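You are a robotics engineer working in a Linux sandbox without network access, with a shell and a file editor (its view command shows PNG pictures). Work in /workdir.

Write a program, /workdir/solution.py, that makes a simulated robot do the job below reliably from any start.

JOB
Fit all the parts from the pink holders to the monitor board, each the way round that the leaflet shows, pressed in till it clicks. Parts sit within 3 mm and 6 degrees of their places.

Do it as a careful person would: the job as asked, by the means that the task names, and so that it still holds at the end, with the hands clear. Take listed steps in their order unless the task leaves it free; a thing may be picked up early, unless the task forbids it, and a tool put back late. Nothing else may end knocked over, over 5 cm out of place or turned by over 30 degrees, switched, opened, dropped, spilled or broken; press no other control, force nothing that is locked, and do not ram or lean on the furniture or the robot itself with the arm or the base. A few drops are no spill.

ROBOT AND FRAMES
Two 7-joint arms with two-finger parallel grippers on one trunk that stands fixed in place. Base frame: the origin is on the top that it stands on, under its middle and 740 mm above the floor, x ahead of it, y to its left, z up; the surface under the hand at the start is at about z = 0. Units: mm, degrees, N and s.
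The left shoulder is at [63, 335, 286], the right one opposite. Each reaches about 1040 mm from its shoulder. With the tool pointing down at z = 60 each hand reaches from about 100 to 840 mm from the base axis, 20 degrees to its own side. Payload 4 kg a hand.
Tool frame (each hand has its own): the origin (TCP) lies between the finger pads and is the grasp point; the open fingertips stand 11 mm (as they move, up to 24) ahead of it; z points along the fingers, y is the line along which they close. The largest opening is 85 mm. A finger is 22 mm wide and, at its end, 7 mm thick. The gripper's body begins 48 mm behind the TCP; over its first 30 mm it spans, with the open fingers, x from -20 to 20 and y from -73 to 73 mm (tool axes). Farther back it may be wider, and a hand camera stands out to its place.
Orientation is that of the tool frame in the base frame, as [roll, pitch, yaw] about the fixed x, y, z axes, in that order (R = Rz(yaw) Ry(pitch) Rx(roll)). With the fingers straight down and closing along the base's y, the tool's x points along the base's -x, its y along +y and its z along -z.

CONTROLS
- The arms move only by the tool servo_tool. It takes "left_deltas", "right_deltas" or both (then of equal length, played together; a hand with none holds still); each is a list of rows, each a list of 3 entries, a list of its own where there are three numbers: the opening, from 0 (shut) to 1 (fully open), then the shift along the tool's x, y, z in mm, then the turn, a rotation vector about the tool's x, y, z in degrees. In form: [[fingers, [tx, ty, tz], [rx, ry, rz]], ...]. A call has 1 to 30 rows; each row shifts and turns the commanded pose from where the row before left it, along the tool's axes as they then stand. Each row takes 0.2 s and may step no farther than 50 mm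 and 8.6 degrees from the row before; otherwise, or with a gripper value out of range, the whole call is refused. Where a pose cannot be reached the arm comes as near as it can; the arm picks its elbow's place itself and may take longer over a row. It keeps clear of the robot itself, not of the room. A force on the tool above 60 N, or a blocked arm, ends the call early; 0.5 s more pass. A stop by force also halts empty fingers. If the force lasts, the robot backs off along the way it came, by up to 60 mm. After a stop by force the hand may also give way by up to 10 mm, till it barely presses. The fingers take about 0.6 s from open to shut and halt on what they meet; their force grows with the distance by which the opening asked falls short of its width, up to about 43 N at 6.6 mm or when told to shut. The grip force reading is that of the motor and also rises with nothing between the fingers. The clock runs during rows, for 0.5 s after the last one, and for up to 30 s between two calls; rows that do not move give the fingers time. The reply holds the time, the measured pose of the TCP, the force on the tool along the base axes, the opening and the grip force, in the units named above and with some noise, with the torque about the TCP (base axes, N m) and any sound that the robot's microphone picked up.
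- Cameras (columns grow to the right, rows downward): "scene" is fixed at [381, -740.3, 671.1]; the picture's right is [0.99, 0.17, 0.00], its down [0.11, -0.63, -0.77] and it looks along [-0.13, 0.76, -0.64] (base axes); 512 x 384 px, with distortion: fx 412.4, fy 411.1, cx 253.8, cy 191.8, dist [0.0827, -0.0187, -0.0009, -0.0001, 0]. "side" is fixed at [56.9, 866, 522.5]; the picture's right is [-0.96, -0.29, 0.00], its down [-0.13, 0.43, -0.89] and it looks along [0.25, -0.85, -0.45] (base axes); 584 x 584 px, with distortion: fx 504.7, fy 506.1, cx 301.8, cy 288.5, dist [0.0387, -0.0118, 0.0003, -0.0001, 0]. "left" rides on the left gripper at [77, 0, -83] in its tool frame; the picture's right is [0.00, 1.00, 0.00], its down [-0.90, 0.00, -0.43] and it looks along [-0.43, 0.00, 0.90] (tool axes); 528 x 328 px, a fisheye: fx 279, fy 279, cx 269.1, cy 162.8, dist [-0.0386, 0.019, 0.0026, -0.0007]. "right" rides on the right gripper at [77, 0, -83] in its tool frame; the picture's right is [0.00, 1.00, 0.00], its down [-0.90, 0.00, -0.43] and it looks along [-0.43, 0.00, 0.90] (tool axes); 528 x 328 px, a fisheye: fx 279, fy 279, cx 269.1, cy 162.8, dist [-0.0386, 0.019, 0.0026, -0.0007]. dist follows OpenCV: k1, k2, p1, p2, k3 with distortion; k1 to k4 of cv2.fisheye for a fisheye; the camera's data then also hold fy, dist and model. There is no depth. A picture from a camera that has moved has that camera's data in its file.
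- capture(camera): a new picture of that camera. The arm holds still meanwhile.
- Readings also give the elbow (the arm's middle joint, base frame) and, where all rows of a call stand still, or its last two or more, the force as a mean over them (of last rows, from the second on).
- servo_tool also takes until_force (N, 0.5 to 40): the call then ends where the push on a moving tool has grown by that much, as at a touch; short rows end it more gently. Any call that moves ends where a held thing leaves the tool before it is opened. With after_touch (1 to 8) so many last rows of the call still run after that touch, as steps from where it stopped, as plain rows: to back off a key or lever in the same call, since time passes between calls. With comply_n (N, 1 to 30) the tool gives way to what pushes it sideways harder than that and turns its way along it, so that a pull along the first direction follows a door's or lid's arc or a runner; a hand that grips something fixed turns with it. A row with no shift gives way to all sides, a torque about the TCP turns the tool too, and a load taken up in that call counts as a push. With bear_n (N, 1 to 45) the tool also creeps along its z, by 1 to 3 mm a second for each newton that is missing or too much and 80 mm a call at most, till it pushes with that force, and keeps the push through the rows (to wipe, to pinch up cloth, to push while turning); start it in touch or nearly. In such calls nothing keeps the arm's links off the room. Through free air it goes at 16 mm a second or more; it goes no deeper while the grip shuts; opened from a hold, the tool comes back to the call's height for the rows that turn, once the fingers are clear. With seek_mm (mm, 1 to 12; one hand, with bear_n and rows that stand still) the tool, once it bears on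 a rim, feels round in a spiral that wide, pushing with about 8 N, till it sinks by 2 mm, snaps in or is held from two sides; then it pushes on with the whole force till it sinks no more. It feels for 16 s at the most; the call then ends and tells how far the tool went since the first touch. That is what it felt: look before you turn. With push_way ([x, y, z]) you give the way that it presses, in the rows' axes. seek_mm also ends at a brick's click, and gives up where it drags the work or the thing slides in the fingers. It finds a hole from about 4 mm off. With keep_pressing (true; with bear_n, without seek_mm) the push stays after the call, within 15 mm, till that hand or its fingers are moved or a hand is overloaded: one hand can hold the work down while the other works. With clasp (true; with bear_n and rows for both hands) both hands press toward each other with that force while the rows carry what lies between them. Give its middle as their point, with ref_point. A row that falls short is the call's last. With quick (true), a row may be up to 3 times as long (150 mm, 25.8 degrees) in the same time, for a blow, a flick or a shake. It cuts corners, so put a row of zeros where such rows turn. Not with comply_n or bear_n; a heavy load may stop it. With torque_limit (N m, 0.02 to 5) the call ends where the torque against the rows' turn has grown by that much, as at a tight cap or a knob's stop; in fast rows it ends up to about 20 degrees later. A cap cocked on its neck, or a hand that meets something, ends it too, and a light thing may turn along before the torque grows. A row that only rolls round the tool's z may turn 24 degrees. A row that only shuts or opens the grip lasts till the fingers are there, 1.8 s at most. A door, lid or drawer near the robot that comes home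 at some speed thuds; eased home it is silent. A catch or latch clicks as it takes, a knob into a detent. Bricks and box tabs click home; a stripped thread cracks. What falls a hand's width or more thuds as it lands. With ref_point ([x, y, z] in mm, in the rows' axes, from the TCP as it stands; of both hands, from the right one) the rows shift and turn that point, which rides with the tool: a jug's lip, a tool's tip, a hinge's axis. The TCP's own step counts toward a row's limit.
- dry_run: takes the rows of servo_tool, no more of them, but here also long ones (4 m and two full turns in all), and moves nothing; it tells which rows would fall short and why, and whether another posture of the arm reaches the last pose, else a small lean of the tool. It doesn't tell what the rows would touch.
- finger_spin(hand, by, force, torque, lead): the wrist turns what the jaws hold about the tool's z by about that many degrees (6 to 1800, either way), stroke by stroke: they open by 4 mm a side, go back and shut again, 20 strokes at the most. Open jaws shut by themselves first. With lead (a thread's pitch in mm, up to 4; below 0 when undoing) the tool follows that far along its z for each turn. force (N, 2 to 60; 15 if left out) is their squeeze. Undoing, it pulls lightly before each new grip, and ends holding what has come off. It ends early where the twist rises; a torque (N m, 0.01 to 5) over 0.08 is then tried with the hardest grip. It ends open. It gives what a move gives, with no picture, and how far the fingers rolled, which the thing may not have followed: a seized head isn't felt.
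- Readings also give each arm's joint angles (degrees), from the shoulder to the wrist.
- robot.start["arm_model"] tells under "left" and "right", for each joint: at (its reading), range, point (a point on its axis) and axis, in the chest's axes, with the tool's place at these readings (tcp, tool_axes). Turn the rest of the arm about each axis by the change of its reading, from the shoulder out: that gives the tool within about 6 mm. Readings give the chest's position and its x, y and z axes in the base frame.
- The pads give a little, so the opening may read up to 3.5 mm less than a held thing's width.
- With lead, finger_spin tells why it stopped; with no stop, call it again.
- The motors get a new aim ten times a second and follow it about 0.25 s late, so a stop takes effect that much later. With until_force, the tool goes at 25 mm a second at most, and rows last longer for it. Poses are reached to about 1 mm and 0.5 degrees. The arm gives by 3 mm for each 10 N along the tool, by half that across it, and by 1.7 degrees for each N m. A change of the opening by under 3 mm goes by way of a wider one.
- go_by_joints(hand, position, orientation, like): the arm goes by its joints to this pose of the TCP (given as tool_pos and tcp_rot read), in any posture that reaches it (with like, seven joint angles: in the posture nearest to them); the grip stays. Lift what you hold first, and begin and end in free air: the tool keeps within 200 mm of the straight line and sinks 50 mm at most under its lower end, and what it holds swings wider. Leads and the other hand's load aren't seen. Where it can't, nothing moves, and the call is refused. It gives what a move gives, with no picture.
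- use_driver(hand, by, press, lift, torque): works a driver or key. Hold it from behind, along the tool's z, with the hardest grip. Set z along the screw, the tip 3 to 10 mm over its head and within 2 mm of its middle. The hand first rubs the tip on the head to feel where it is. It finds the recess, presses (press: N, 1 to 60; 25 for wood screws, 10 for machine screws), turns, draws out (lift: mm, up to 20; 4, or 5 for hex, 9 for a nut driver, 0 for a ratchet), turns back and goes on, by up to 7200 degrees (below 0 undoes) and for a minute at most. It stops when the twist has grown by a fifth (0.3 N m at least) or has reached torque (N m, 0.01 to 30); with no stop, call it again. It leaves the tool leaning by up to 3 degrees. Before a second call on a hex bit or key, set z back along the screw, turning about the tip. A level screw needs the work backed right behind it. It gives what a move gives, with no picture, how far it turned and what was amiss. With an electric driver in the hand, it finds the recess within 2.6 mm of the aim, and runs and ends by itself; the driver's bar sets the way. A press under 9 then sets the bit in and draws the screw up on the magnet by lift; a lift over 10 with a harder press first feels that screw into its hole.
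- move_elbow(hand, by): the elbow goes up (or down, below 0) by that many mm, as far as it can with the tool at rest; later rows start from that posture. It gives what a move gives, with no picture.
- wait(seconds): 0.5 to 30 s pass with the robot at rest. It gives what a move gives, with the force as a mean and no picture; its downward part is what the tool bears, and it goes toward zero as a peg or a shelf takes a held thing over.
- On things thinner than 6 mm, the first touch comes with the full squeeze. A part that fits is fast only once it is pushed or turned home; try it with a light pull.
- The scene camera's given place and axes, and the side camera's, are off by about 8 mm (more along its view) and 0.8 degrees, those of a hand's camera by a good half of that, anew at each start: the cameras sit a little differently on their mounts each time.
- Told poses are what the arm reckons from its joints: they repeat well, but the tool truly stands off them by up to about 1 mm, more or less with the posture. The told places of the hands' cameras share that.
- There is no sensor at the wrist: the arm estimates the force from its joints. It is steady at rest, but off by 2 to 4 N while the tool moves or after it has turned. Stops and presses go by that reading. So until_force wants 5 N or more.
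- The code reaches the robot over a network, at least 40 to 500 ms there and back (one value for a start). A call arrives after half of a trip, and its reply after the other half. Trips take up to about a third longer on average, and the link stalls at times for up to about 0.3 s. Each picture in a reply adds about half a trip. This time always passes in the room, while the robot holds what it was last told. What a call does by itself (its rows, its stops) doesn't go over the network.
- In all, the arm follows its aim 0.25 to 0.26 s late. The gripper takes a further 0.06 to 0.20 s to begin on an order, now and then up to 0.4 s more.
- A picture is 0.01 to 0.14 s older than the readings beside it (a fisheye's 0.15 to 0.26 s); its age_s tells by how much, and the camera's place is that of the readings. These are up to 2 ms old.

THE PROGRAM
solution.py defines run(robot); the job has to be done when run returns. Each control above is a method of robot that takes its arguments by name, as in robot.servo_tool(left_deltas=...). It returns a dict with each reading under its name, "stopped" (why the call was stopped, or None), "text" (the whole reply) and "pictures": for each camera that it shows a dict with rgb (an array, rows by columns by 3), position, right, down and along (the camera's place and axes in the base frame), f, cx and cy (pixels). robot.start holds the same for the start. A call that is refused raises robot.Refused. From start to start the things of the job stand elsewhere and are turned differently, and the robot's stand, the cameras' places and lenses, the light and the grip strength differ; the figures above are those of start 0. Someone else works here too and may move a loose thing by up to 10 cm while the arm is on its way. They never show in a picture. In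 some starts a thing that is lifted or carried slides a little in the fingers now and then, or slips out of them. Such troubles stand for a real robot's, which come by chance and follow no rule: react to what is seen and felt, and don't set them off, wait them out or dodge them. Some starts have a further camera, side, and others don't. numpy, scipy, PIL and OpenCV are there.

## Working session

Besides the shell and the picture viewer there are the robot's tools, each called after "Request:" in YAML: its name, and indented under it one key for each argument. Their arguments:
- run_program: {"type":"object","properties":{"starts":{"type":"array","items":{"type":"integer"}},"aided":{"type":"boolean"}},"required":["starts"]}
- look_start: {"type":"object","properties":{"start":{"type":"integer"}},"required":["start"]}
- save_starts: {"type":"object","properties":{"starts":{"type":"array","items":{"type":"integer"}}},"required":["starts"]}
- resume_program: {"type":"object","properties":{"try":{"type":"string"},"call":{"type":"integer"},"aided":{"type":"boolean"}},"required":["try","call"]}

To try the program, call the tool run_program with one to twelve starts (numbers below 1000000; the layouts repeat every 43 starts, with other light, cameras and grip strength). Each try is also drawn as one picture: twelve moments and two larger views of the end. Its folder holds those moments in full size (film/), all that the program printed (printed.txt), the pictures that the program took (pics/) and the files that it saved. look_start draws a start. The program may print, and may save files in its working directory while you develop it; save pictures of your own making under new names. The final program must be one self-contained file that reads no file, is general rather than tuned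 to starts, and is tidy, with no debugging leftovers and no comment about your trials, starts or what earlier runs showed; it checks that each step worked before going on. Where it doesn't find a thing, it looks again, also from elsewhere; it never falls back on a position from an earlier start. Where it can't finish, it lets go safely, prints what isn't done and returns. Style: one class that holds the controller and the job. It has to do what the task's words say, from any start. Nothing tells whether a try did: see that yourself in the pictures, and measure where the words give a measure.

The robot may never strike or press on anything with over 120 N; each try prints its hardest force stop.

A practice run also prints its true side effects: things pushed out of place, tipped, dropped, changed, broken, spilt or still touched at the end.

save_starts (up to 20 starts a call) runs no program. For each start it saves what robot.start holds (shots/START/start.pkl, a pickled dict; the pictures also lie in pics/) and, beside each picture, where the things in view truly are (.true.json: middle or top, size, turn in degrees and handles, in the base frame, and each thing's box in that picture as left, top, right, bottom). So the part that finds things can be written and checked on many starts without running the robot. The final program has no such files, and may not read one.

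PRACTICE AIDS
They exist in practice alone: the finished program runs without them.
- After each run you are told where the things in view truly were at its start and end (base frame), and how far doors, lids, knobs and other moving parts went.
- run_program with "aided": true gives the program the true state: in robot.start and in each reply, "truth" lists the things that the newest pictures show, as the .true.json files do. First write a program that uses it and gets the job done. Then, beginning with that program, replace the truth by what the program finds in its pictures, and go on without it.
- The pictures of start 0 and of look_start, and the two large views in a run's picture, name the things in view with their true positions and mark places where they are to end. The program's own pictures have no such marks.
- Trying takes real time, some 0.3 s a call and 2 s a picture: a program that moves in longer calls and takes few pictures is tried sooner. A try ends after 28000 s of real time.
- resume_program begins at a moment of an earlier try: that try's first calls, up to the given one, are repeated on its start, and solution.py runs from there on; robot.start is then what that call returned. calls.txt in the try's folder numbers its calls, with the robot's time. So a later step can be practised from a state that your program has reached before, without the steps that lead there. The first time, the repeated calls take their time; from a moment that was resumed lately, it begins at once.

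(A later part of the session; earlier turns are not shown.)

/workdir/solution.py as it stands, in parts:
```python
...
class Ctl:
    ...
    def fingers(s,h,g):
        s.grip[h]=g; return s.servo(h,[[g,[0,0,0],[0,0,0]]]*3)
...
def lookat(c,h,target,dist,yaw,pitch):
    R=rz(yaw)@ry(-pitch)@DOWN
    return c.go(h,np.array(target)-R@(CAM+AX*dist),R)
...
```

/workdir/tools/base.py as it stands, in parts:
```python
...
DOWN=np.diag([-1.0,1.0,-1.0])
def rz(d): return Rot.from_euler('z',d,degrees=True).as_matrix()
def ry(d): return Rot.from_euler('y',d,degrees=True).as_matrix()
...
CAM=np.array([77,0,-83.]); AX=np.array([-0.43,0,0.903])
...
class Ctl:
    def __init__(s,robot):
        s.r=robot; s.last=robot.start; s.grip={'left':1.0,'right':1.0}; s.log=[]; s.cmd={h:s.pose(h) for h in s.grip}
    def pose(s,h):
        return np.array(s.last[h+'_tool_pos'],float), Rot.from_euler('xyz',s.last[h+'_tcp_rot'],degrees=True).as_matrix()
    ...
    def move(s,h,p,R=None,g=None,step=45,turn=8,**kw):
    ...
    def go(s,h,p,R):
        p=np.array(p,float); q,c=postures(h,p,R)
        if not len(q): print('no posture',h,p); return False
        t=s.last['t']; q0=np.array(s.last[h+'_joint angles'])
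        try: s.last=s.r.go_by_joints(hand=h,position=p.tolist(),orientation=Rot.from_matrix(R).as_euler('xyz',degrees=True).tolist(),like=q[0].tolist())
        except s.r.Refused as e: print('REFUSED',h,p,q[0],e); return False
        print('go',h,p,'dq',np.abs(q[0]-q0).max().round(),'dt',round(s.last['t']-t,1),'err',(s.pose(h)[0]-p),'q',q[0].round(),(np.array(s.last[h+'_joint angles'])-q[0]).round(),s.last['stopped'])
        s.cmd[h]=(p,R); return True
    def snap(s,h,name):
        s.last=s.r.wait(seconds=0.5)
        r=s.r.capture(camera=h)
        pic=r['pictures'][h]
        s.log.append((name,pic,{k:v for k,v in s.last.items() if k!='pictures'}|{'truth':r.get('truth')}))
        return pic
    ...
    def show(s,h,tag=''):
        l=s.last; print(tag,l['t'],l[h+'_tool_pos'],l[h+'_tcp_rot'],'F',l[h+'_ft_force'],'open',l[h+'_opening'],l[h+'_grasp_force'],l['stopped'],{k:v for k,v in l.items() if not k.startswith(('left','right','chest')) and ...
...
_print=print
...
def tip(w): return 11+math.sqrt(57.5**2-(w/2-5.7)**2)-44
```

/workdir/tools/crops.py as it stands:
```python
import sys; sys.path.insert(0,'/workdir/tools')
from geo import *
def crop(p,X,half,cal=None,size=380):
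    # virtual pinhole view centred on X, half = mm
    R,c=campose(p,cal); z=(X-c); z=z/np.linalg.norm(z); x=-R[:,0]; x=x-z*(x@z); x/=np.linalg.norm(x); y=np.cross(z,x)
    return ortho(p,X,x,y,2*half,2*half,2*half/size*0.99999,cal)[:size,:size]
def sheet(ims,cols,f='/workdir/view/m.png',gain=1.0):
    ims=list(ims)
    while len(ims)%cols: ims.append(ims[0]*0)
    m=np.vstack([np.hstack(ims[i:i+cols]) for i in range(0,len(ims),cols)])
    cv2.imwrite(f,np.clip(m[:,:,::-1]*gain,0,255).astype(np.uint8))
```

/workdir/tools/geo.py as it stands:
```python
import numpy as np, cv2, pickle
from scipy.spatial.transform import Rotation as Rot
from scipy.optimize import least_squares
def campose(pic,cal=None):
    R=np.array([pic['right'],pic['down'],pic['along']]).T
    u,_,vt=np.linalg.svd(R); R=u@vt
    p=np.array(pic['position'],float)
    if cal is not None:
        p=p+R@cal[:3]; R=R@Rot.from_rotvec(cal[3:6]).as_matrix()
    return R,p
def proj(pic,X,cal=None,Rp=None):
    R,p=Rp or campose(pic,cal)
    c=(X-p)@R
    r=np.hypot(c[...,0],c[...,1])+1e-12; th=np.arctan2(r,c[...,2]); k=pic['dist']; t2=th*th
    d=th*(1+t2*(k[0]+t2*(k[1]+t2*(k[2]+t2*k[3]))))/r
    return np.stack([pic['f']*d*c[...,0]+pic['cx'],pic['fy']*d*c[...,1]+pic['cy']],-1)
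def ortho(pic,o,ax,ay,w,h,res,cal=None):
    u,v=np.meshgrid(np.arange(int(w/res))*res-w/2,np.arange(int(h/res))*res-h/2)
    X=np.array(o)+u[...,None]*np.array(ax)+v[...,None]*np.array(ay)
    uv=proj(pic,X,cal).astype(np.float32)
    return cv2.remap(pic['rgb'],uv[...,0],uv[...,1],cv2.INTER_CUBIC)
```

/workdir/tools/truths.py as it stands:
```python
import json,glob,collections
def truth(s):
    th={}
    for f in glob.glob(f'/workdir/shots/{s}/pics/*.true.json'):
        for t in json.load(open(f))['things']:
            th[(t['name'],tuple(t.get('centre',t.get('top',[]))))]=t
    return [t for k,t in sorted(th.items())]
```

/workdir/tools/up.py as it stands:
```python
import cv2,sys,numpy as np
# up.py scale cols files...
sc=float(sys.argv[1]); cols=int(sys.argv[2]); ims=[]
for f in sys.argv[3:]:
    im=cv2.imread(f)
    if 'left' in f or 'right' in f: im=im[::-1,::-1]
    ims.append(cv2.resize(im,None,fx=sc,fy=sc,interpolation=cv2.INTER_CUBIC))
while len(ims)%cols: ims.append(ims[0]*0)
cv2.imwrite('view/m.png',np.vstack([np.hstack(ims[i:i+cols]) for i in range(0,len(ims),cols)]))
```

View /workdir/view/m.png

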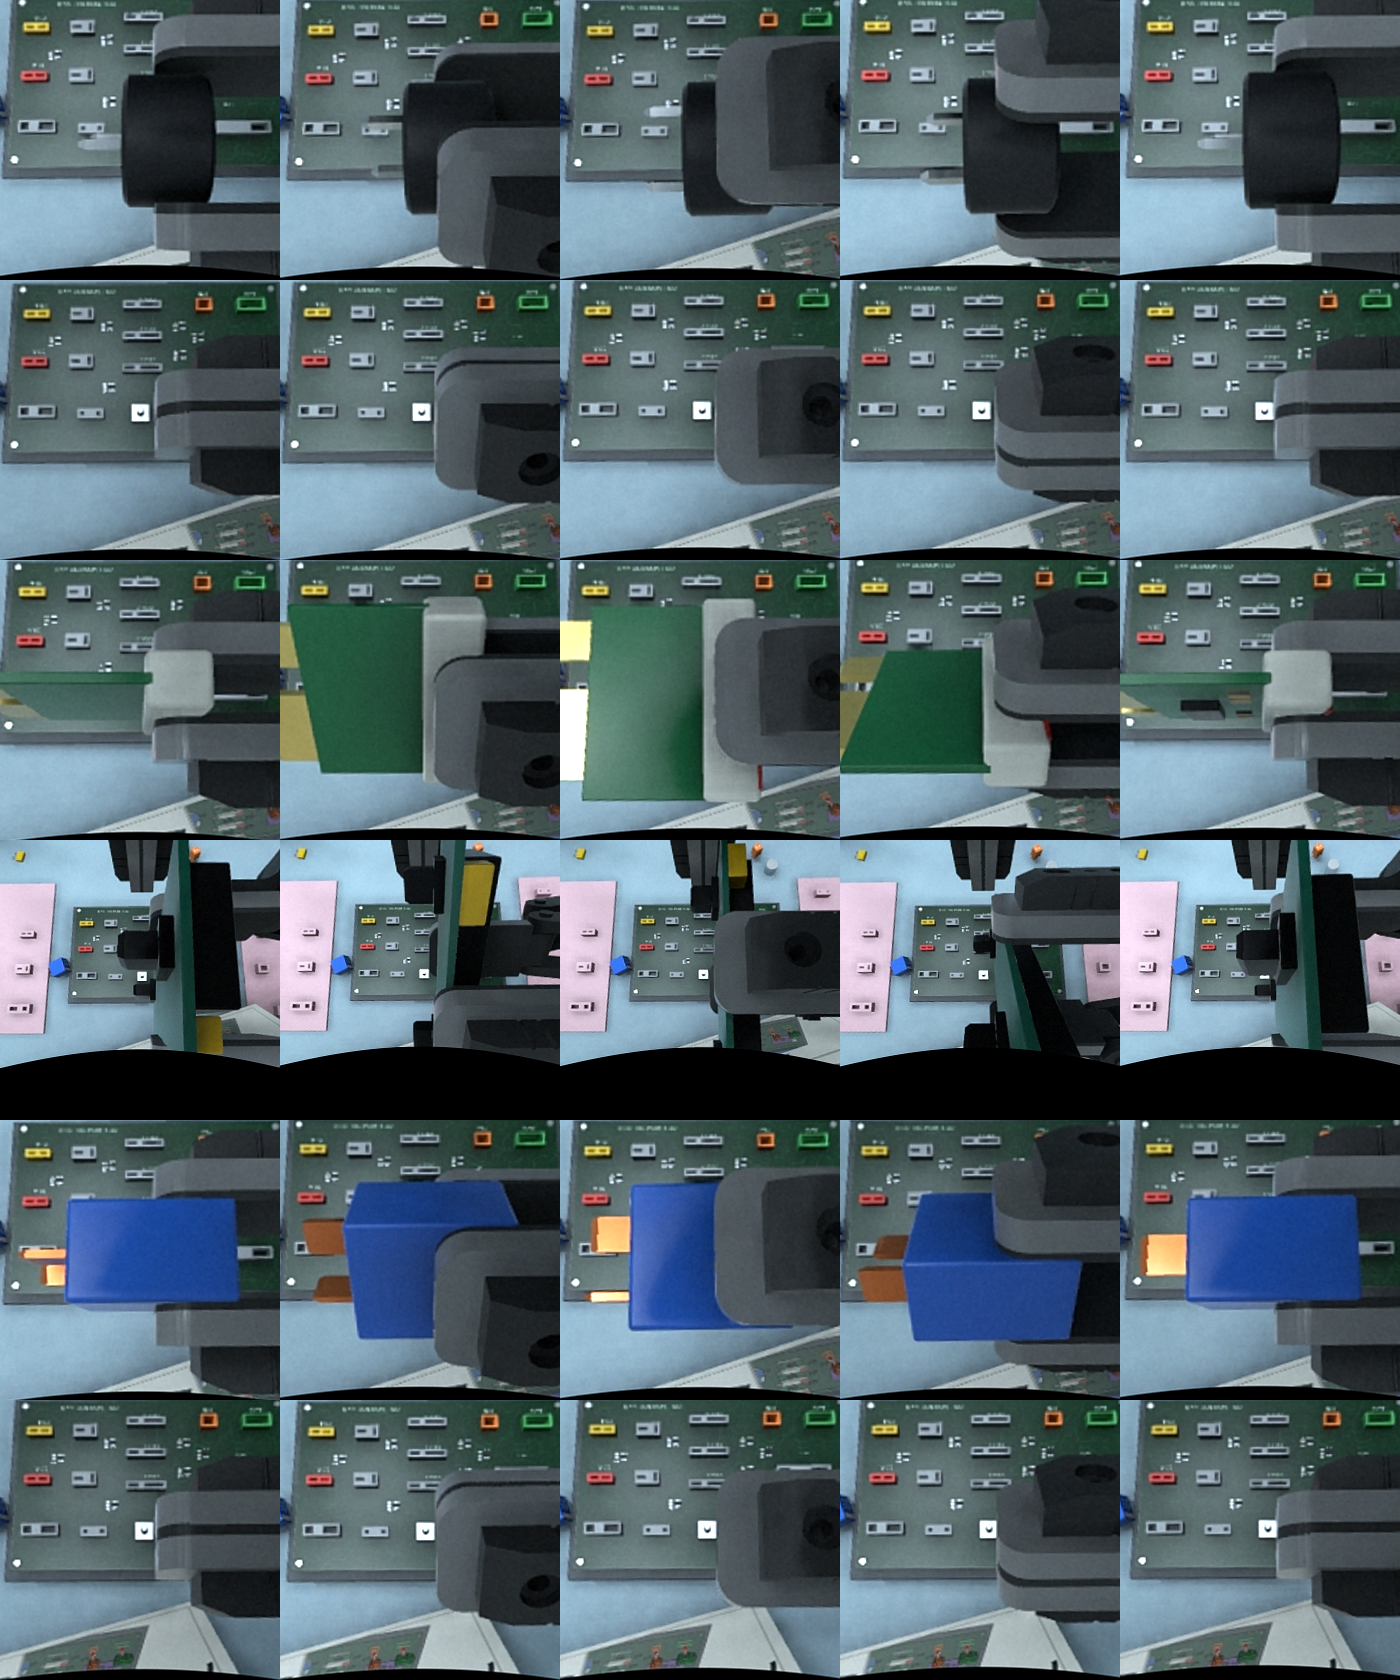

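```bash
cd /workdir; sed -n 96,103p runs/009_start11/out.txt | cut -c1-200; awk '$2>495 && $2<515' runs/009_start11/calls.txt; sed -n 2,12p runs/009_start11/out.txt | cut -c1-220
```

```text
go left [481.   310.   135.45] dq 249.0 dt 13.2 err [-0.5  -0.2   0.35] q [  3.  27.   0. 106.   0.  47. 119.] [-3.  0. -3.  0.  2. -0. -2.] None
green terminal plug {'name': 'green terminal plug', 'centre': [149.0, -4.0, 12.0], 'size': [23.0, 12.0, 23.0], 'yaw': -98.0, 'tilt': 0, 'foot_top_z': [0.0, 23.0]}
go left [149.   -4.  130.5] dq 102.0 dt 5.9 err [ 0.1  0.  -0.4] q [ 65.  21. -13. 120.   7.  40.  15.] [ 1.  0.  2. -0. -1. -0.  2.] None
gripped 496.7 [148.9, -3.8, 40.8] [-179.9, 0.0, -98.1] F [1.3, 2.3, 0.0] open 12.4 25.5 None {'stops so far': '1, the hardest at 77 N'}
lift 498.7 [148.7, -4.0, 55.3] [-179.9, 0.0, -98.1] F [-1.0, 2.3, 0.6] open 12.4 25.2 None {'stops so far': '1, the hardest at 77 N'}
go left [400. 100. 260.] dq 146.0 dt 7.1 err [-16.7 -16.9  -9.7] q [  24.   17.  -14.   96.    4.   68. -129.] [ 4.  0.  1.  2. -0. -2. 13.] stopped (left hand): the held thing left the tool; the comm
level 511.9 [372.0, 44.9, 250.7] [-92.6, 90.0, 161.7] F [-0.4, 4.7, 1.6] open 0.0 21.5 None {'stops so far': '1, the hardest at 77 N'}
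[-22.5, 55.3, -29.6, 115.8, -63.9, 72.8, -21.2]
219 495.3 s servo_tool
220 496.7 s servo_tool
221 498.7 s servo_tool
222 500.3 s servo_tool
223 501.4 s wait
224 501.5 s capture
225 508.5 s go_by_joints
226 511.9 s servo_tool
go right [329.92   5.   113.79] dq 23.0 dt 1.8 err [-0.22 -0.3  -0.39] q [ 37.  40.  -8.  92. -10.  64. 142.] [-2.  0. -3.  0.  2. -0. -1.] None
go right [305.   -43.4   89.12] dq 270.0 dt 14.4 err [0.4  0.   0.48] q [  35.   26.  -11.  124.   -6.   23. -130.] [-0.  0.  0. -0. -1. -0.  1.] None
go right [288.92  45.    87.76] dq 50.0 dt 3.6 err [-0.02 -0.4   0.14] q [ 65.  32.   0. 110.  16.  34. -78.] [-0. -0.  0.  0. -0.  0.  0.] None
go right [284.5   40.51 108.02] dq 68.0 dt 4.3 err [ 0.4  -0.31  0.18] q [  74.   44.    0.   88.   22.   71. -146.] [ 1. -0.  2.  0. -1. -1.  1.] None
go right [ 537.82 -292.79   55.43] dq 63.0 dt 3.0 err [-46.52 108.39  23.87] q [  12.   47.    0.   88.   13.   56. -140.] [19. -5.  3.  7.  3. -3. -3.] stopped (right hand): the force on the tool passed its limit at 77 
go right [ 518.17 -311.06   61.34] dq 111.0 dt 6.4 err [-0.17 -0.04 -0.34] q [  1.  41.   0.  98.  -4.  46. -28.] [-0.  0.  0. -0. -0.  0.  0.] None
go right [ 521.06 -321.83   61.34] dq 80.0 dt 4.8 err [ 0.24 -0.07 -0.24] q [ 4. 40.  0. 99.  6. 44. 52.] [-1.  0. -1. -0.  1.  0. -1.] None
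go right [ 531.83 -318.94   61.34] dq 91.0 dt 5.2 err [-0.33 -0.16  0.16] q [  3.  38.   0. 105.   5.  34. 143.] [-2.  0. -2. -0.  2.  0. -2.] None
no posture right [ 133.82 -200.79   49.43]
no posture right [ 114.17 -219.06   55.34]
no posture right [ 117.06 -229.83   55.34]
```

```bash
cd /workdir; cp solution.py tools/exp_show.py; cat tools/base.py > solution.py; cat >> solution.py <<'E'
def run(robot):
    c=Ctl(robot); c.grip['left']=0
    def where(tag):
        r=robot.capture(camera='scene')
        _print(tag,c.last['t'],c.last['left_tool_pos'],c.last['left_opening'],[(t['centre'],t['tilt']) for t in r['truth'] if 'green' in t['name']],c.last['stopped'],c.last.get('sound'))
    c.last=robot.wait(seconds=.5); c.cmd['left']=c.pose('left')
    where('start')
    c.go('left',[400,100,260],rz(-90)@DOWN); _print(c.last['text'][-500:])
    where('after')
    c.last=robot.wait(seconds=1); where('later'); _print(c.last['text'][-300:])
E
python3 - <<'E'
s=open('/workdir/solution.py').read()
s=s.replace("s.cmd={h:s.pose(h) for h in s.grip}","s.last=robot.wait(seconds=.5); s.cmd={h:s.pose(h) for h in s.grip}")
open('/workdir/solution.py','w').write(s)
E
```

```text
(no output)
```

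Request:
resume_program:
  try: "runs/009_start11"
  call: 223
  aided: true

```text
start 11: the program ran to its end; ended at 513 s after 7 calls; force stops 1, the hardest at 77 N; side effects: monitor green terminal on the floor; picture: runs/010_start11/film.png
truly, at the start (base frame, mm): cell sensing card middle [275.0, 277.0, 26.0], turned -90.0 degrees; cell sensing card middle [395.0, -267.0, 26.0], turned 90.0 degrees; cell sensing card middle [333.0, -267.0, 26.0], turned -90.0 degrees; purple controller module middle [18.0, 173.0, 9.0], turned 20.0 degrees; display module middle [332.0, 367.0, 10.0], turned -156.0 degrees; red clock module middle [525.0, -315.0, 8.0], turned 151.0 degrees; round black buzzer middle [377.0, 305.0, 16.0], turned 145.0 degrees; silver knob middle [159.0, 116.0, 9.0], turned 37.0 degrees; blue relay middle [481.0, 310.0, 17.0], turned 58.0 degrees; blue relay middle [333.0, -135.0, 10.0], turned -159.0 degrees; red blade fuse middle [189.0, 336.0, 2.0], turned -22.0 degrees; yellow blade fuse middle [121.0, -223.0, 2.0], turned 170.0 degrees; green terminal plug middle [149.0, -4.0, 12.0], turned -98.0 degrees; orange terminal plug middle [186.0, 31.0, 12.0], turned -60.0 degrees; monitor board leaflet middle [565.0, 24.0, 133.0], turned -90.0 degrees; monitor main board middle [305.0, 5.0, 19.0], turned -90.0 degrees
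truly, at the end (base frame, mm): cell sensing card middle [275.0, 277.0, 26.0], turned -90.0 degrees; cell sensing card middle [395.0, -267.0, 26.0], turned 90.0 degrees; cell sensing card middle [333.0, -267.0, 26.0], turned -90.0 degrees; purple controller module middle [18.0, 173.0, 9.0], turned 20.0 degrees; display module middle [332.0, 367.0, 10.0], turned -156.0 degrees; red clock module middle [544.0, -384.0, 8.0], turned 135.0 degrees; round black buzzer middle [379.0, 304.0, 16.0], turned 158.0 degrees; silver knob middle [159.0, 116.0, 9.0], turned 37.0 degrees; blue relay middle [481.0, 310.0, 17.0], turned 58.0 degrees; blue relay middle [333.0, -135.0, 10.0], turned -159.0 degrees; red blade fuse middle [189.0, 336.0, 2.0], turned -22.0 degrees; yellow blade fuse middle [121.0, -223.0, 2.0], turned 170.0 degrees; green terminal plug middle [490.0, 289.0, -734.0], turned -152.0 degrees; orange terminal plug middle [131.0, 92.0, 12.0], turned -60.0 degrees; pink parts holder middle [305.0, -227.0, 8.0], turned -90.0 degrees; monitor main board middle [305.0, 5.0, 19.0], turned -90.0 degrees
start 503.6 [148.6, -3.6, 160.6] 12.4 [([149.0, -4.0, 131.0], 0)] None None
9.7, -300.0, 219.8]
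right_tcp_rot: [180.0, -0.1, 0.0]
right_ft_force: [1.4, 2.8, -4.5]
right_torque: [-0.13, 0.01, 0.15]
right_opening: 0.0
right_grasp_force: 18.7
right_joint angles: [7.9, 1.5, 1.9, 122.8, 0.0, 55.6, -6.0]
right_elbow: [72.0, -334.0, 706.1]
chest position: [0.1, -0.1, 285.6]
chest axes: [[1.0, 0.0, 0.0], [0.0, 1.0, 0.0], [0.0, 0.0, 1.0]]
heard: thud
stops so far: 1, the hardest at 77 N
stopped (left hand): the held thing left the tool; the commanded pose is now the measured one
after 510.7 [382.6, 82.9, 250.4] 0.0 [([642.0, 285.0, -698.0], 111)] stopped (left hand): the held thing left the tool; the commanded pose is now the measured one None
later 512.5 [382.5, 82.8, 250.6] 0.0 [([490.0, 289.0, -734.0], 90)] None None
orque: [-0.12, 0.04, 0.14]
right_opening: 0.0
right_grasp_force: 18.7
right_joint angles: [7.9, 1.5, 1.9, 122.8, 0.0, 55.6, -6.0]
right_elbow: [72.0, -334.0, 706.1]
chest position: [0.1, -0.1, 285.6]
chest axes: [[1.0, 0.0, 0.0], [0.0, 1.0, 0.0], [0.0, 0.0, 1.0]]
stops so far: 1, the hardest at 77 N
```

```bash
cd /workdir; python3 - <<'E'
s=open('/workdir/solution.py').read()
s=s[:s.index('def run(robot)')]+'''
def run(robot):
    c=Ctl(robot); c.grip['left']=0
    def where(tag):
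        r=robot.capture(camera='scene')
        _print(tag,c.last['t'],c.last['left_tool_pos'],c.last['left_opening'],c.last['left_grasp_force'],[(t['centre'],t['tilt']) for t in r['truth'] if 'green' in t['name']],c.last['stopped'],c.last.get('heard'))
    where('start')
    c.fingers('left',10.2/85); where('loose')
    c.go('left',[400,100,260],rz(-90)@DOWN)
    where('after')
    c.last=robot.wait(seconds=1); where('later')
'''
open('/workdir/solution.py','w').write(s)
E
```

```text
(no output)
```

Request:
resume_program:
  try: "runs/009_start11"
  call: 223
  aided: true

```text
start 11: the program ran to its end; ended at 514 s after 8 calls; force stops 0; side effects: monitor green terminal is still touched; picture: runs/011_start11/film.png
truly, at the start (base frame, mm): cell sensing card middle [275.0, 277.0, 26.0], turned -90.0 degrees; cell sensing card middle [395.0, -267.0, 26.0], turned 90.0 degrees; cell sensing card middle [333.0, -267.0, 26.0], turned -90.0 degrees; purple controller module middle [18.0, 173.0, 9.0], turned 20.0 degrees; display module middle [332.0, 367.0, 10.0], turned -156.0 degrees; red clock module middle [525.0, -315.0, 8.0], turned 151.0 degrees; round black buzzer middle [377.0, 305.0, 16.0], turned 145.0 degrees; silver knob middle [159.0, 116.0, 9.0], turned 37.0 degrees; blue relay middle [481.0, 310.0, 17.0], turned 58.0 degrees; blue relay middle [333.0, -135.0, 10.0], turned -159.0 degrees; red blade fuse middle [189.0, 336.0, 2.0], turned -22.0 degrees; yellow blade fuse middle [121.0, -223.0, 2.0], turned 170.0 degrees; green terminal plug middle [149.0, -4.0, 12.0], turned -98.0 degrees; orange terminal plug middle [186.0, 31.0, 12.0], turned -60.0 degrees; monitor board leaflet middle [565.0, 24.0, 133.0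], turned -90.0 degrees; monitor main board middle [305.0, 5.0, 19.0], turned -90.0 degrees
truly, at the end (base frame, mm): cell sensing card middle [275.0, 277.0, 26.0], turned -90.0 degrees; cell sensing card middle [395.0, -267.0, 26.0], turned 90.0 degrees; cell sensing card middle [333.0, -267.0, 26.0], turned -90.0 degrees; purple controller module middle [18.0, 173.0, 9.0], turned 20.0 degrees; display module middle [332.0, 367.0, 10.0], turned -156.0 degrees; red clock module middle [544.0, -384.0, 8.0], turned 135.0 degrees; round black buzzer middle [379.0, 304.0, 16.0], turned 158.0 degrees; silver knob middle [159.0, 116.0, 9.0], turned 37.0 degrees; blue relay middle [481.0, 310.0, 17.0], turned 58.0 degrees; blue relay middle [333.0, -135.0, 10.0], turned -159.0 degrees; red blade fuse middle [189.0, 336.0, 2.0], turned -22.0 degrees; yellow blade fuse middle [121.0, -223.0, 2.0], turned 170.0 degrees; green terminal plug middle [400.0, 101.0, 231.0], turned 90.0 degrees; orange terminal plug middle [131.0, 92.0, 12.0], turned -60.0 degrees; pink parts holder middle [305.0, -227.0, 8.0], turned -90.0 degrees; monitor main board middle [305.0, 5.0, 19.0], turned -90.0 degrees
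start 502.5 [148.6, -3.6, 160.6] 12.4 25.2 [([149.0, -4.0, 131.0], 0)] None None
loose 503.9 [148.6, -3.6, 160.6] 12.4 6.7 [([149.0, -4.0, 131.0], 0)] None None
after 512.1 [400.1, 99.7, 260.1] 12.4 6.5 [([400.0, 101.0, 231.0], 0)] None None
later 513.8 [400.1, 99.7, 260.0] 12.4 7.2 [([400.0, 101.0, 231.0], 0)] None None
```

```bash
cd /workdir
cat tools/exp_show.py | python3 -c "
import sys
s=sys.stdin.read()
s=s.replace('''    B=np.array(T['monitor main board'][0]['centre'])''','''    B=np.array([355,55,19.])
    first=T['cell sensing card'][0]['centre'][0]==325''')
a=s.index(\"    for name in ('red clock\"); b=s.index(\"    c.go('right',[330,-300,220],rz(180)@DOWN); c.fingers\")
s=s[:a]+'''    c.go('right',[330,-100,200],DOWN)
    if first:
      for yaw,pitch in ((60,-15),(150,5),(240,5)):
        P=np.array(T['yellow blade fuse'][0]['centre'])
        if lookat(c,'right',P,165,yaw,pitch): c.snap('right','fuse top')
        c.move('right',c.cmd['right'][0]+[0,0,80])
      c.go('right',[380,-60,200],DOWN)
      for y,z,x in ((-90,150,440),(50,150,440),(190,150,440)):
        R=ry(-25)@DOWN
        c.move('right',np.array([x,y,z])-R@CAM,R); c.snap('right','leaflet')
      c.move('right',[380,-60,200],DOWN)
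      for tilt in (0,25,45,-45):
        R=rz(90)@ry(tilt)@DOWN
        c.fingers('right',20/85)
        c.go('right',[330,-340,120],rz(90)@DOWN) if tilt==0 else None
        c.move('right',[300,-340,60],R)
        c.move('right',[300,-340,10],R,step=1.7,until_force=5); c.show('right','touch %d'%tilt)
        c.last=robot.wait(seconds=.5); c.show('right','  rest')
        c.move('right',[300,-340,100],R)
      c.fingers('right',1)
'''+s[b:]
s=s.replace('''(('round black buzzer',8,23),('orange terminal plug',7,12),('cell sensing card',7,8),('display module',12,36),('purple controller module',12,28),('silver knob',8,20),('blue relay',12,16),('green terminal plug',7,12)):''','''(('orange terminal plug',7,12.4),('purple controller module',13,28),('silver knob',8,20),('green terminal plug',7,12.4),('red blade fuse',4.5,19)) if first else (('red clock module',12,34),):
        T[name]=[t for cam in ('scene','side') for t in robot.capture(camera=cam)['truth'] if t['name']==name] or T[name]''')
s=s.replace(\"t['tilt']<3 and\",\"(t['tilt']<3 or 'fuse' in name) and\")
s=s.replace('''        best=min(''','''        if 'fuse' in name or 'clock' in name: t['yaw']+=90
        if 'clock' in name or 'purple' in name:
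            c.go('left',[330,380,250],rz(-90)@DOWN); c.fingers('right',1)
            for yaw,pitch in ((60,-15),(150,5),(240,5)):
                if c.go('right',P+[0,0,170],rz(yaw)@DOWN) and lookat(c,'right',P,160,yaw,pitch): c.snap('right',name+' top'); c.move('right',c.cmd['right'][0]+[0,0,80])
            c.go('right',[330,-300,220],rz(180)@DOWN); c.fingers('right',0)
        best=min(''')
s=s.replace(\"c.fingers('left',(w-3)/85); c.fingers('left',0);\",\"c.fingers('left',(w-2.5)/85);\")
s=s.replace('tip(w)+2]','tip(w)+5]').replace('spot+[-62,0,-8]','spot+[-58,0,-2]')
open('solution.py','w').write(s)
"; python3 -m py_compile solution.py
```

```text
(no output)
```

Request:
run_program:
  starts: [8,14]
  aided: true

```text
start 8: the program ran to its end; ended at 585 s after 250 calls; force stops 0; side effects: none; picture: runs/012_start8/film.png
truly, at the start (base frame, mm): cell sensing card middle [325.0, 327.0, 26.0], turned -90.0 degrees; cell sensing card middle [399.0, -256.0, 26.0], turned 83.0 degrees; cell sensing card middle [338.0, -249.0, 26.0], turned -97.0 degrees; purple controller module middle [390.0, 420.0, 9.0], turned -13.0 degrees; display module middle [245.0, 375.0, 10.0], turned -141.0 degrees; red clock module middle [189.0, -149.0, 12.0], turned 130.0 degrees; round black buzzer middle [163.0, 291.0, 11.0], turned -121.0 degrees; silver knob middle [194.0, -52.0, 9.0], turned 29.0 degrees; blue relay middle [499.0, 344.0, 17.0], turned 1.0 degrees; blue relay middle [516.0, -208.0, 17.0], turned 21.0 degrees; red blade fuse middle [210.0, 132.0, 2.0], turned 7.0 degrees; yellow blade fuse middle [367.0, -176.0, 7.0], turned 108.0 degrees; green terminal plug middle [226.0, 9.0, 12.0], turned 57.0 degrees; orange terminal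 plug middle [389.0, 353.0, 17.0], turned 72.0 degrees; monitor main board middle [355.0, 55.0, 19.0], turned -90.0 degrees; monitor board leaflet middle [608.0, 53.0, 133.0], turned -92.0 degrees
truly, at the end (base frame, mm): cell sensing card middle [325.0, 327.0, 26.0], turned -90.0 degrees; cell sensing card middle [399.0, -256.0, 26.0], turned 83.0 degrees; cell sensing card middle [338.0, -249.0, 26.0], turned -97.0 degrees; purple controller module middle [390.0, 420.0, 9.0], turned -13.0 degrees; display module middle [245.0, 375.0, 10.0], turned -141.0 degrees; red clock module middle [189.0, -149.0, 12.0], turned 130.0 degrees; round black buzzer middle [163.0, 291.0, 11.0], turned -121.0 degrees; silver knob middle [332.0, 56.0, 34.0], turned -118.0 degrees; blue relay middle [499.0, 344.0, 17.0], turned 1.0 degrees; blue relay middle [516.0, -208.0, 17.0], turned 21.0 degrees; red blade fuse middle [210.0, 132.0, 2.0], turned 7.0 degrees; yellow blade fuse middle [367.0, -176.0, 7.0], turned 108.0 degrees; green terminal plug middle [334.0, 7.0, 22.0], turned 64.0 degrees; orange terminal plug middle [412.0, 333.0, 11.0], turned 70.0 degrees; monitor main board middle [355.0, 55.0, 19.0], turned -90.0 degrees; pink parts holder middle [315.0, -206.0, 8.0], turned -97.0 degrees

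start 14: the program ran to its end; ended at 169 s after 72 calls; force stops 0; side effects: none; picture: runs/012_start14/film.png
truly, at the start (base frame, mm): cell sensing card middle [295.0, 338.0, 26.0], turned -95.0 degrees; cell sensing card middle [447.0, -210.0, 26.0], turned 90.0 degrees; cell sensing card middle [385.0, -209.0, 26.0], turned -90.0 degrees; purple controller module middle [291.0, 428.0, 9.0], turned -139.0 degrees; display module middle [444.0, 333.0, 12.0], turned 172.0 degrees; red clock module middle [402.0, -156.0, 13.0], turned -7.0 degrees; round black buzzer middle [185.0, 394.0, 12.0], turned -94.0 degrees; silver knob middle [529.0, -250.0, 9.0], turned -167.0 degrees; blue relay middle [178.0, 67.0, 17.0], turned -179.0 degrees; blue relay middle [369.0, -324.0, 17.0], turned -59.0 degrees; red blade fuse middle [388.0, 206.0, 5.0], turned 2.0 degrees; yellow blade fuse middle [83.0, -38.0, 2.0], turned 98.0 degrees; green terminal plug middle [126.0, 76.0, 12.0], turned -37.0 degrees; orange terminal plug middle [151.0, -65.0, 12.0], turned 16.0 degrees; monitor main board middle [355.0, 55.0, 19.0], turned -90.0 degrees; monitor board leaflet middle [604.0, 6.0, 133.0], turned -90.0 degrees
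truly, at the end (base frame, mm): cell sensing card middle [295.0, 338.0, 26.0], turned -95.0 degrees; cell sensing card middle [447.0, -209.0, 26.0], turned 90.0 degrees; cell sensing card middle [385.0, -209.0, 26.0], turned -90.0 degrees; purple controller module middle [291.0, 428.0, 9.0], turned -139.0 degrees; display module middle [444.0, 333.0, 12.0], turned 172.0 degrees; red clock module middle [402.0, -156.0, 13.0], turned -7.0 degrees; round black buzzer middle [185.0, 394.0, 12.0], turned -94.0 degrees; silver knob middle [529.0, -250.0, 9.0], turned -167.0 degrees; blue relay middle [178.0, 67.0, 17.0], turned -179.0 degrees; blue relay middle [369.0, -324.0, 17.0], turned -59.0 degrees; red blade fuse middle [388.0, 206.0, 5.0], turned 2.0 degrees; yellow blade fuse middle [83.0, -38.0, 2.0], turned 98.0 degrees; green terminal plug middle [126.0, 76.0, 12.0], turned -37.0 degrees; orange terminal plug middle [151.0, -65.0, 12.0], turned 16.0 degrees; pink parts holder middle [357.0, -169.0, 8.0], turned -90.0 degrees; monitor main board middle [355.0, 55.0, 19.0], turned -90.0 degrees
```

```bash
cd /workdir; grep -hE "STOP|REFUSED|no post|^level|^lift|^touch|rest|left the|skip" runs/012_start8/out.txt runs/012_start14/out.txt | cut -c1-130; grep -h -B1 "left the" runs/012_start8/out.txt | cut -c1-120
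```

```text
STOP stopped in row 24 (right hand): the force on the tool changed by as much as was asked; the commanded pose now lies on the row
touch 0 123.5 [299.8, -339.9, 24.0] [-180.0, 0.1, -90.2] F [-0.7, -0.1, 0.2] open 20.1 0.1 stopped in row 24 (right hand): the for
  rest 124.7 [299.8, -339.9, 24.0] [-180.0, 0.1, -90.2] F [-0.8, -0.3, -0.1] open 20.1 0.1 None {}
STOP stopped in row 22 (right hand): the force on the tool changed by as much as was asked; the commanded pose now lies on the row
touch 25 134.7 [300.0, -339.7, 26.5] [180.0, -25.0, -89.7] F [-1.5, 1.7, 1.8] open 20.1 0.1 stopped in row 22 (right hand): the fo
  rest 135.8 [300.0, -339.7, 26.5] [180.0, -25.0, -89.7] F [-1.2, 1.1, 1.4] open 20.1 0.1 None {}
STOP stopped in row 23 (right hand): the force on the tool changed by as much as was asked; the commanded pose now lies on the row
touch 45 145.7 [300.4, -340.3, 24.9] [179.9, -45.0, -89.8] F [1.2, 0.8, 0.4] open 20.1 0.0 stopped in row 23 (right hand): the for
  rest 146.8 [300.4, -340.4, 24.9] [179.9, -45.0, -89.8] F [1.0, 0.7, -0.3] open 20.1 0.1 None {}
STOP stopped in row 23 (right hand): the force on the tool changed by as much as was asked; the commanded pose now lies on the row
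touch -45 158.9 [299.9, -340.2, 25.0] [-179.9, 44.9, -90.0] F [-1.2, -0.9, 0.8] open 20.1 0.2 stopped in row 23 (right hand): the 
  rest 160.1 [299.8, -340.1, 25.0] [-179.8, 44.9, -89.9] F [-0.7, -1.0, 0.2] open 20.1 0.1 None {}
lift 188.0 [389.0, 353.0, 60.5] [179.9, 0.0, -108.2] F [3.3, -2.2, -0.9] open 9.2 0.1 None {}
level 207.6 [399.8, 59.7, 259.7] [140.6, 89.8, 50.9] F [6.4, -0.5, -0.9] open 9.2 0.1 None {}
no posture right [390. 420. 179.]
no posture right [390. 420. 179.]
no posture right [390. 420. 179.]
lift 290.1 [389.9, 419.9, 43.7] [-180.0, 0.1, 166.9] F [1.3, -0.9, -1.4] open 28.1 5.6 None {}
level 299.4 [399.9, 60.1, 260.3] [-172.8, 90.0, 97.4] F [5.4, -0.2, -1.8] open 28.1 5.6 None {}
lift 363.4 [194.1, -51.7, 48.1] [179.9, 0.1, -151.0] F [2.0, -1.3, -1.1] open 20.1 4.8 None {}
level 381.2 [400.6, 60.3, 260.1] [-114.8, 90.0, 155.3] F [7.0, 0.7, -1.6] open 20.1 4.7 None {}
go left [194.   -52.   123.34] dq 204.0 dt 6.4 err [110.4   47.9   61.36] q [ 63.  27. -10. 110.   7.  44.  74.] [-20.  -4.  -3.  
lift 441.8 [226.0, 8.7, 55.1] [180.0, -0.1, -123.0] F [2.9, -0.1, -2.5] open 12.4 7.3 None {}
go left [400. 100. 260.] dq 182.0 dt 9.7 err [-3.  -3.2 -1.7] q [  24.   17.  -14.   96.    4.   68. -129.] [ 1.  0.  1.  0. -0. -
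level 457.9 [394.1, 57.6, 258.5] [-126.2, 90.0, 139.8] F [4.9, -0.6, 0.2] open 9.2 0.1 None {}
lift 519.4 [210.4, 131.5, 40.3] [179.9, -0.1, -82.9] F [3.2, 0.9, -3.1] open 19.2 6.6 None {}
level 534.6 [400.0, 60.3, 260.2] [55.2, 90.0, -34.5] F [6.0, -1.0, 0.5] open 19.2 6.3 None {}
lift 107.0 [402.0, -155.8, 48.5] [179.8, 0.0, -96.9] F [-1.6, 2.8, 0.2] open 34.0 8.3 None {}
level 122.2 [400.1, 59.7, 260.0] [-169.5, 90.0, 100.7] F [-1.6, 4.0, 2.3] open 34.0 8.6 None {}
go right [ 330. -300.  220.] dq 36.0 dt 2.7 err [ 0.   0.  -0.1] q [  7.   2.  -0. 123.   0.  56.  -7.] [ 1. -0.  1.  0.
go left [194.   -52.   123.34] dq 204.0 dt 6.4 err [110.4   47.9   61.36] q [ 63.  27. -10. 110.   7.  44.  74.] [-20.  
--
lift 441.8 [226.0, 8.7, 55.1] [180.0, -0.1, -123.0] F [2.9, -0.1, -2.5] open 12.4 7.3 None {}
go left [400. 100. 260.] dq 182.0 dt 9.7 err [-3.  -3.2 -1.7] q [  24.   17.  -14.   96.    4.   68. -129.] [ 1.  0.  1.
```

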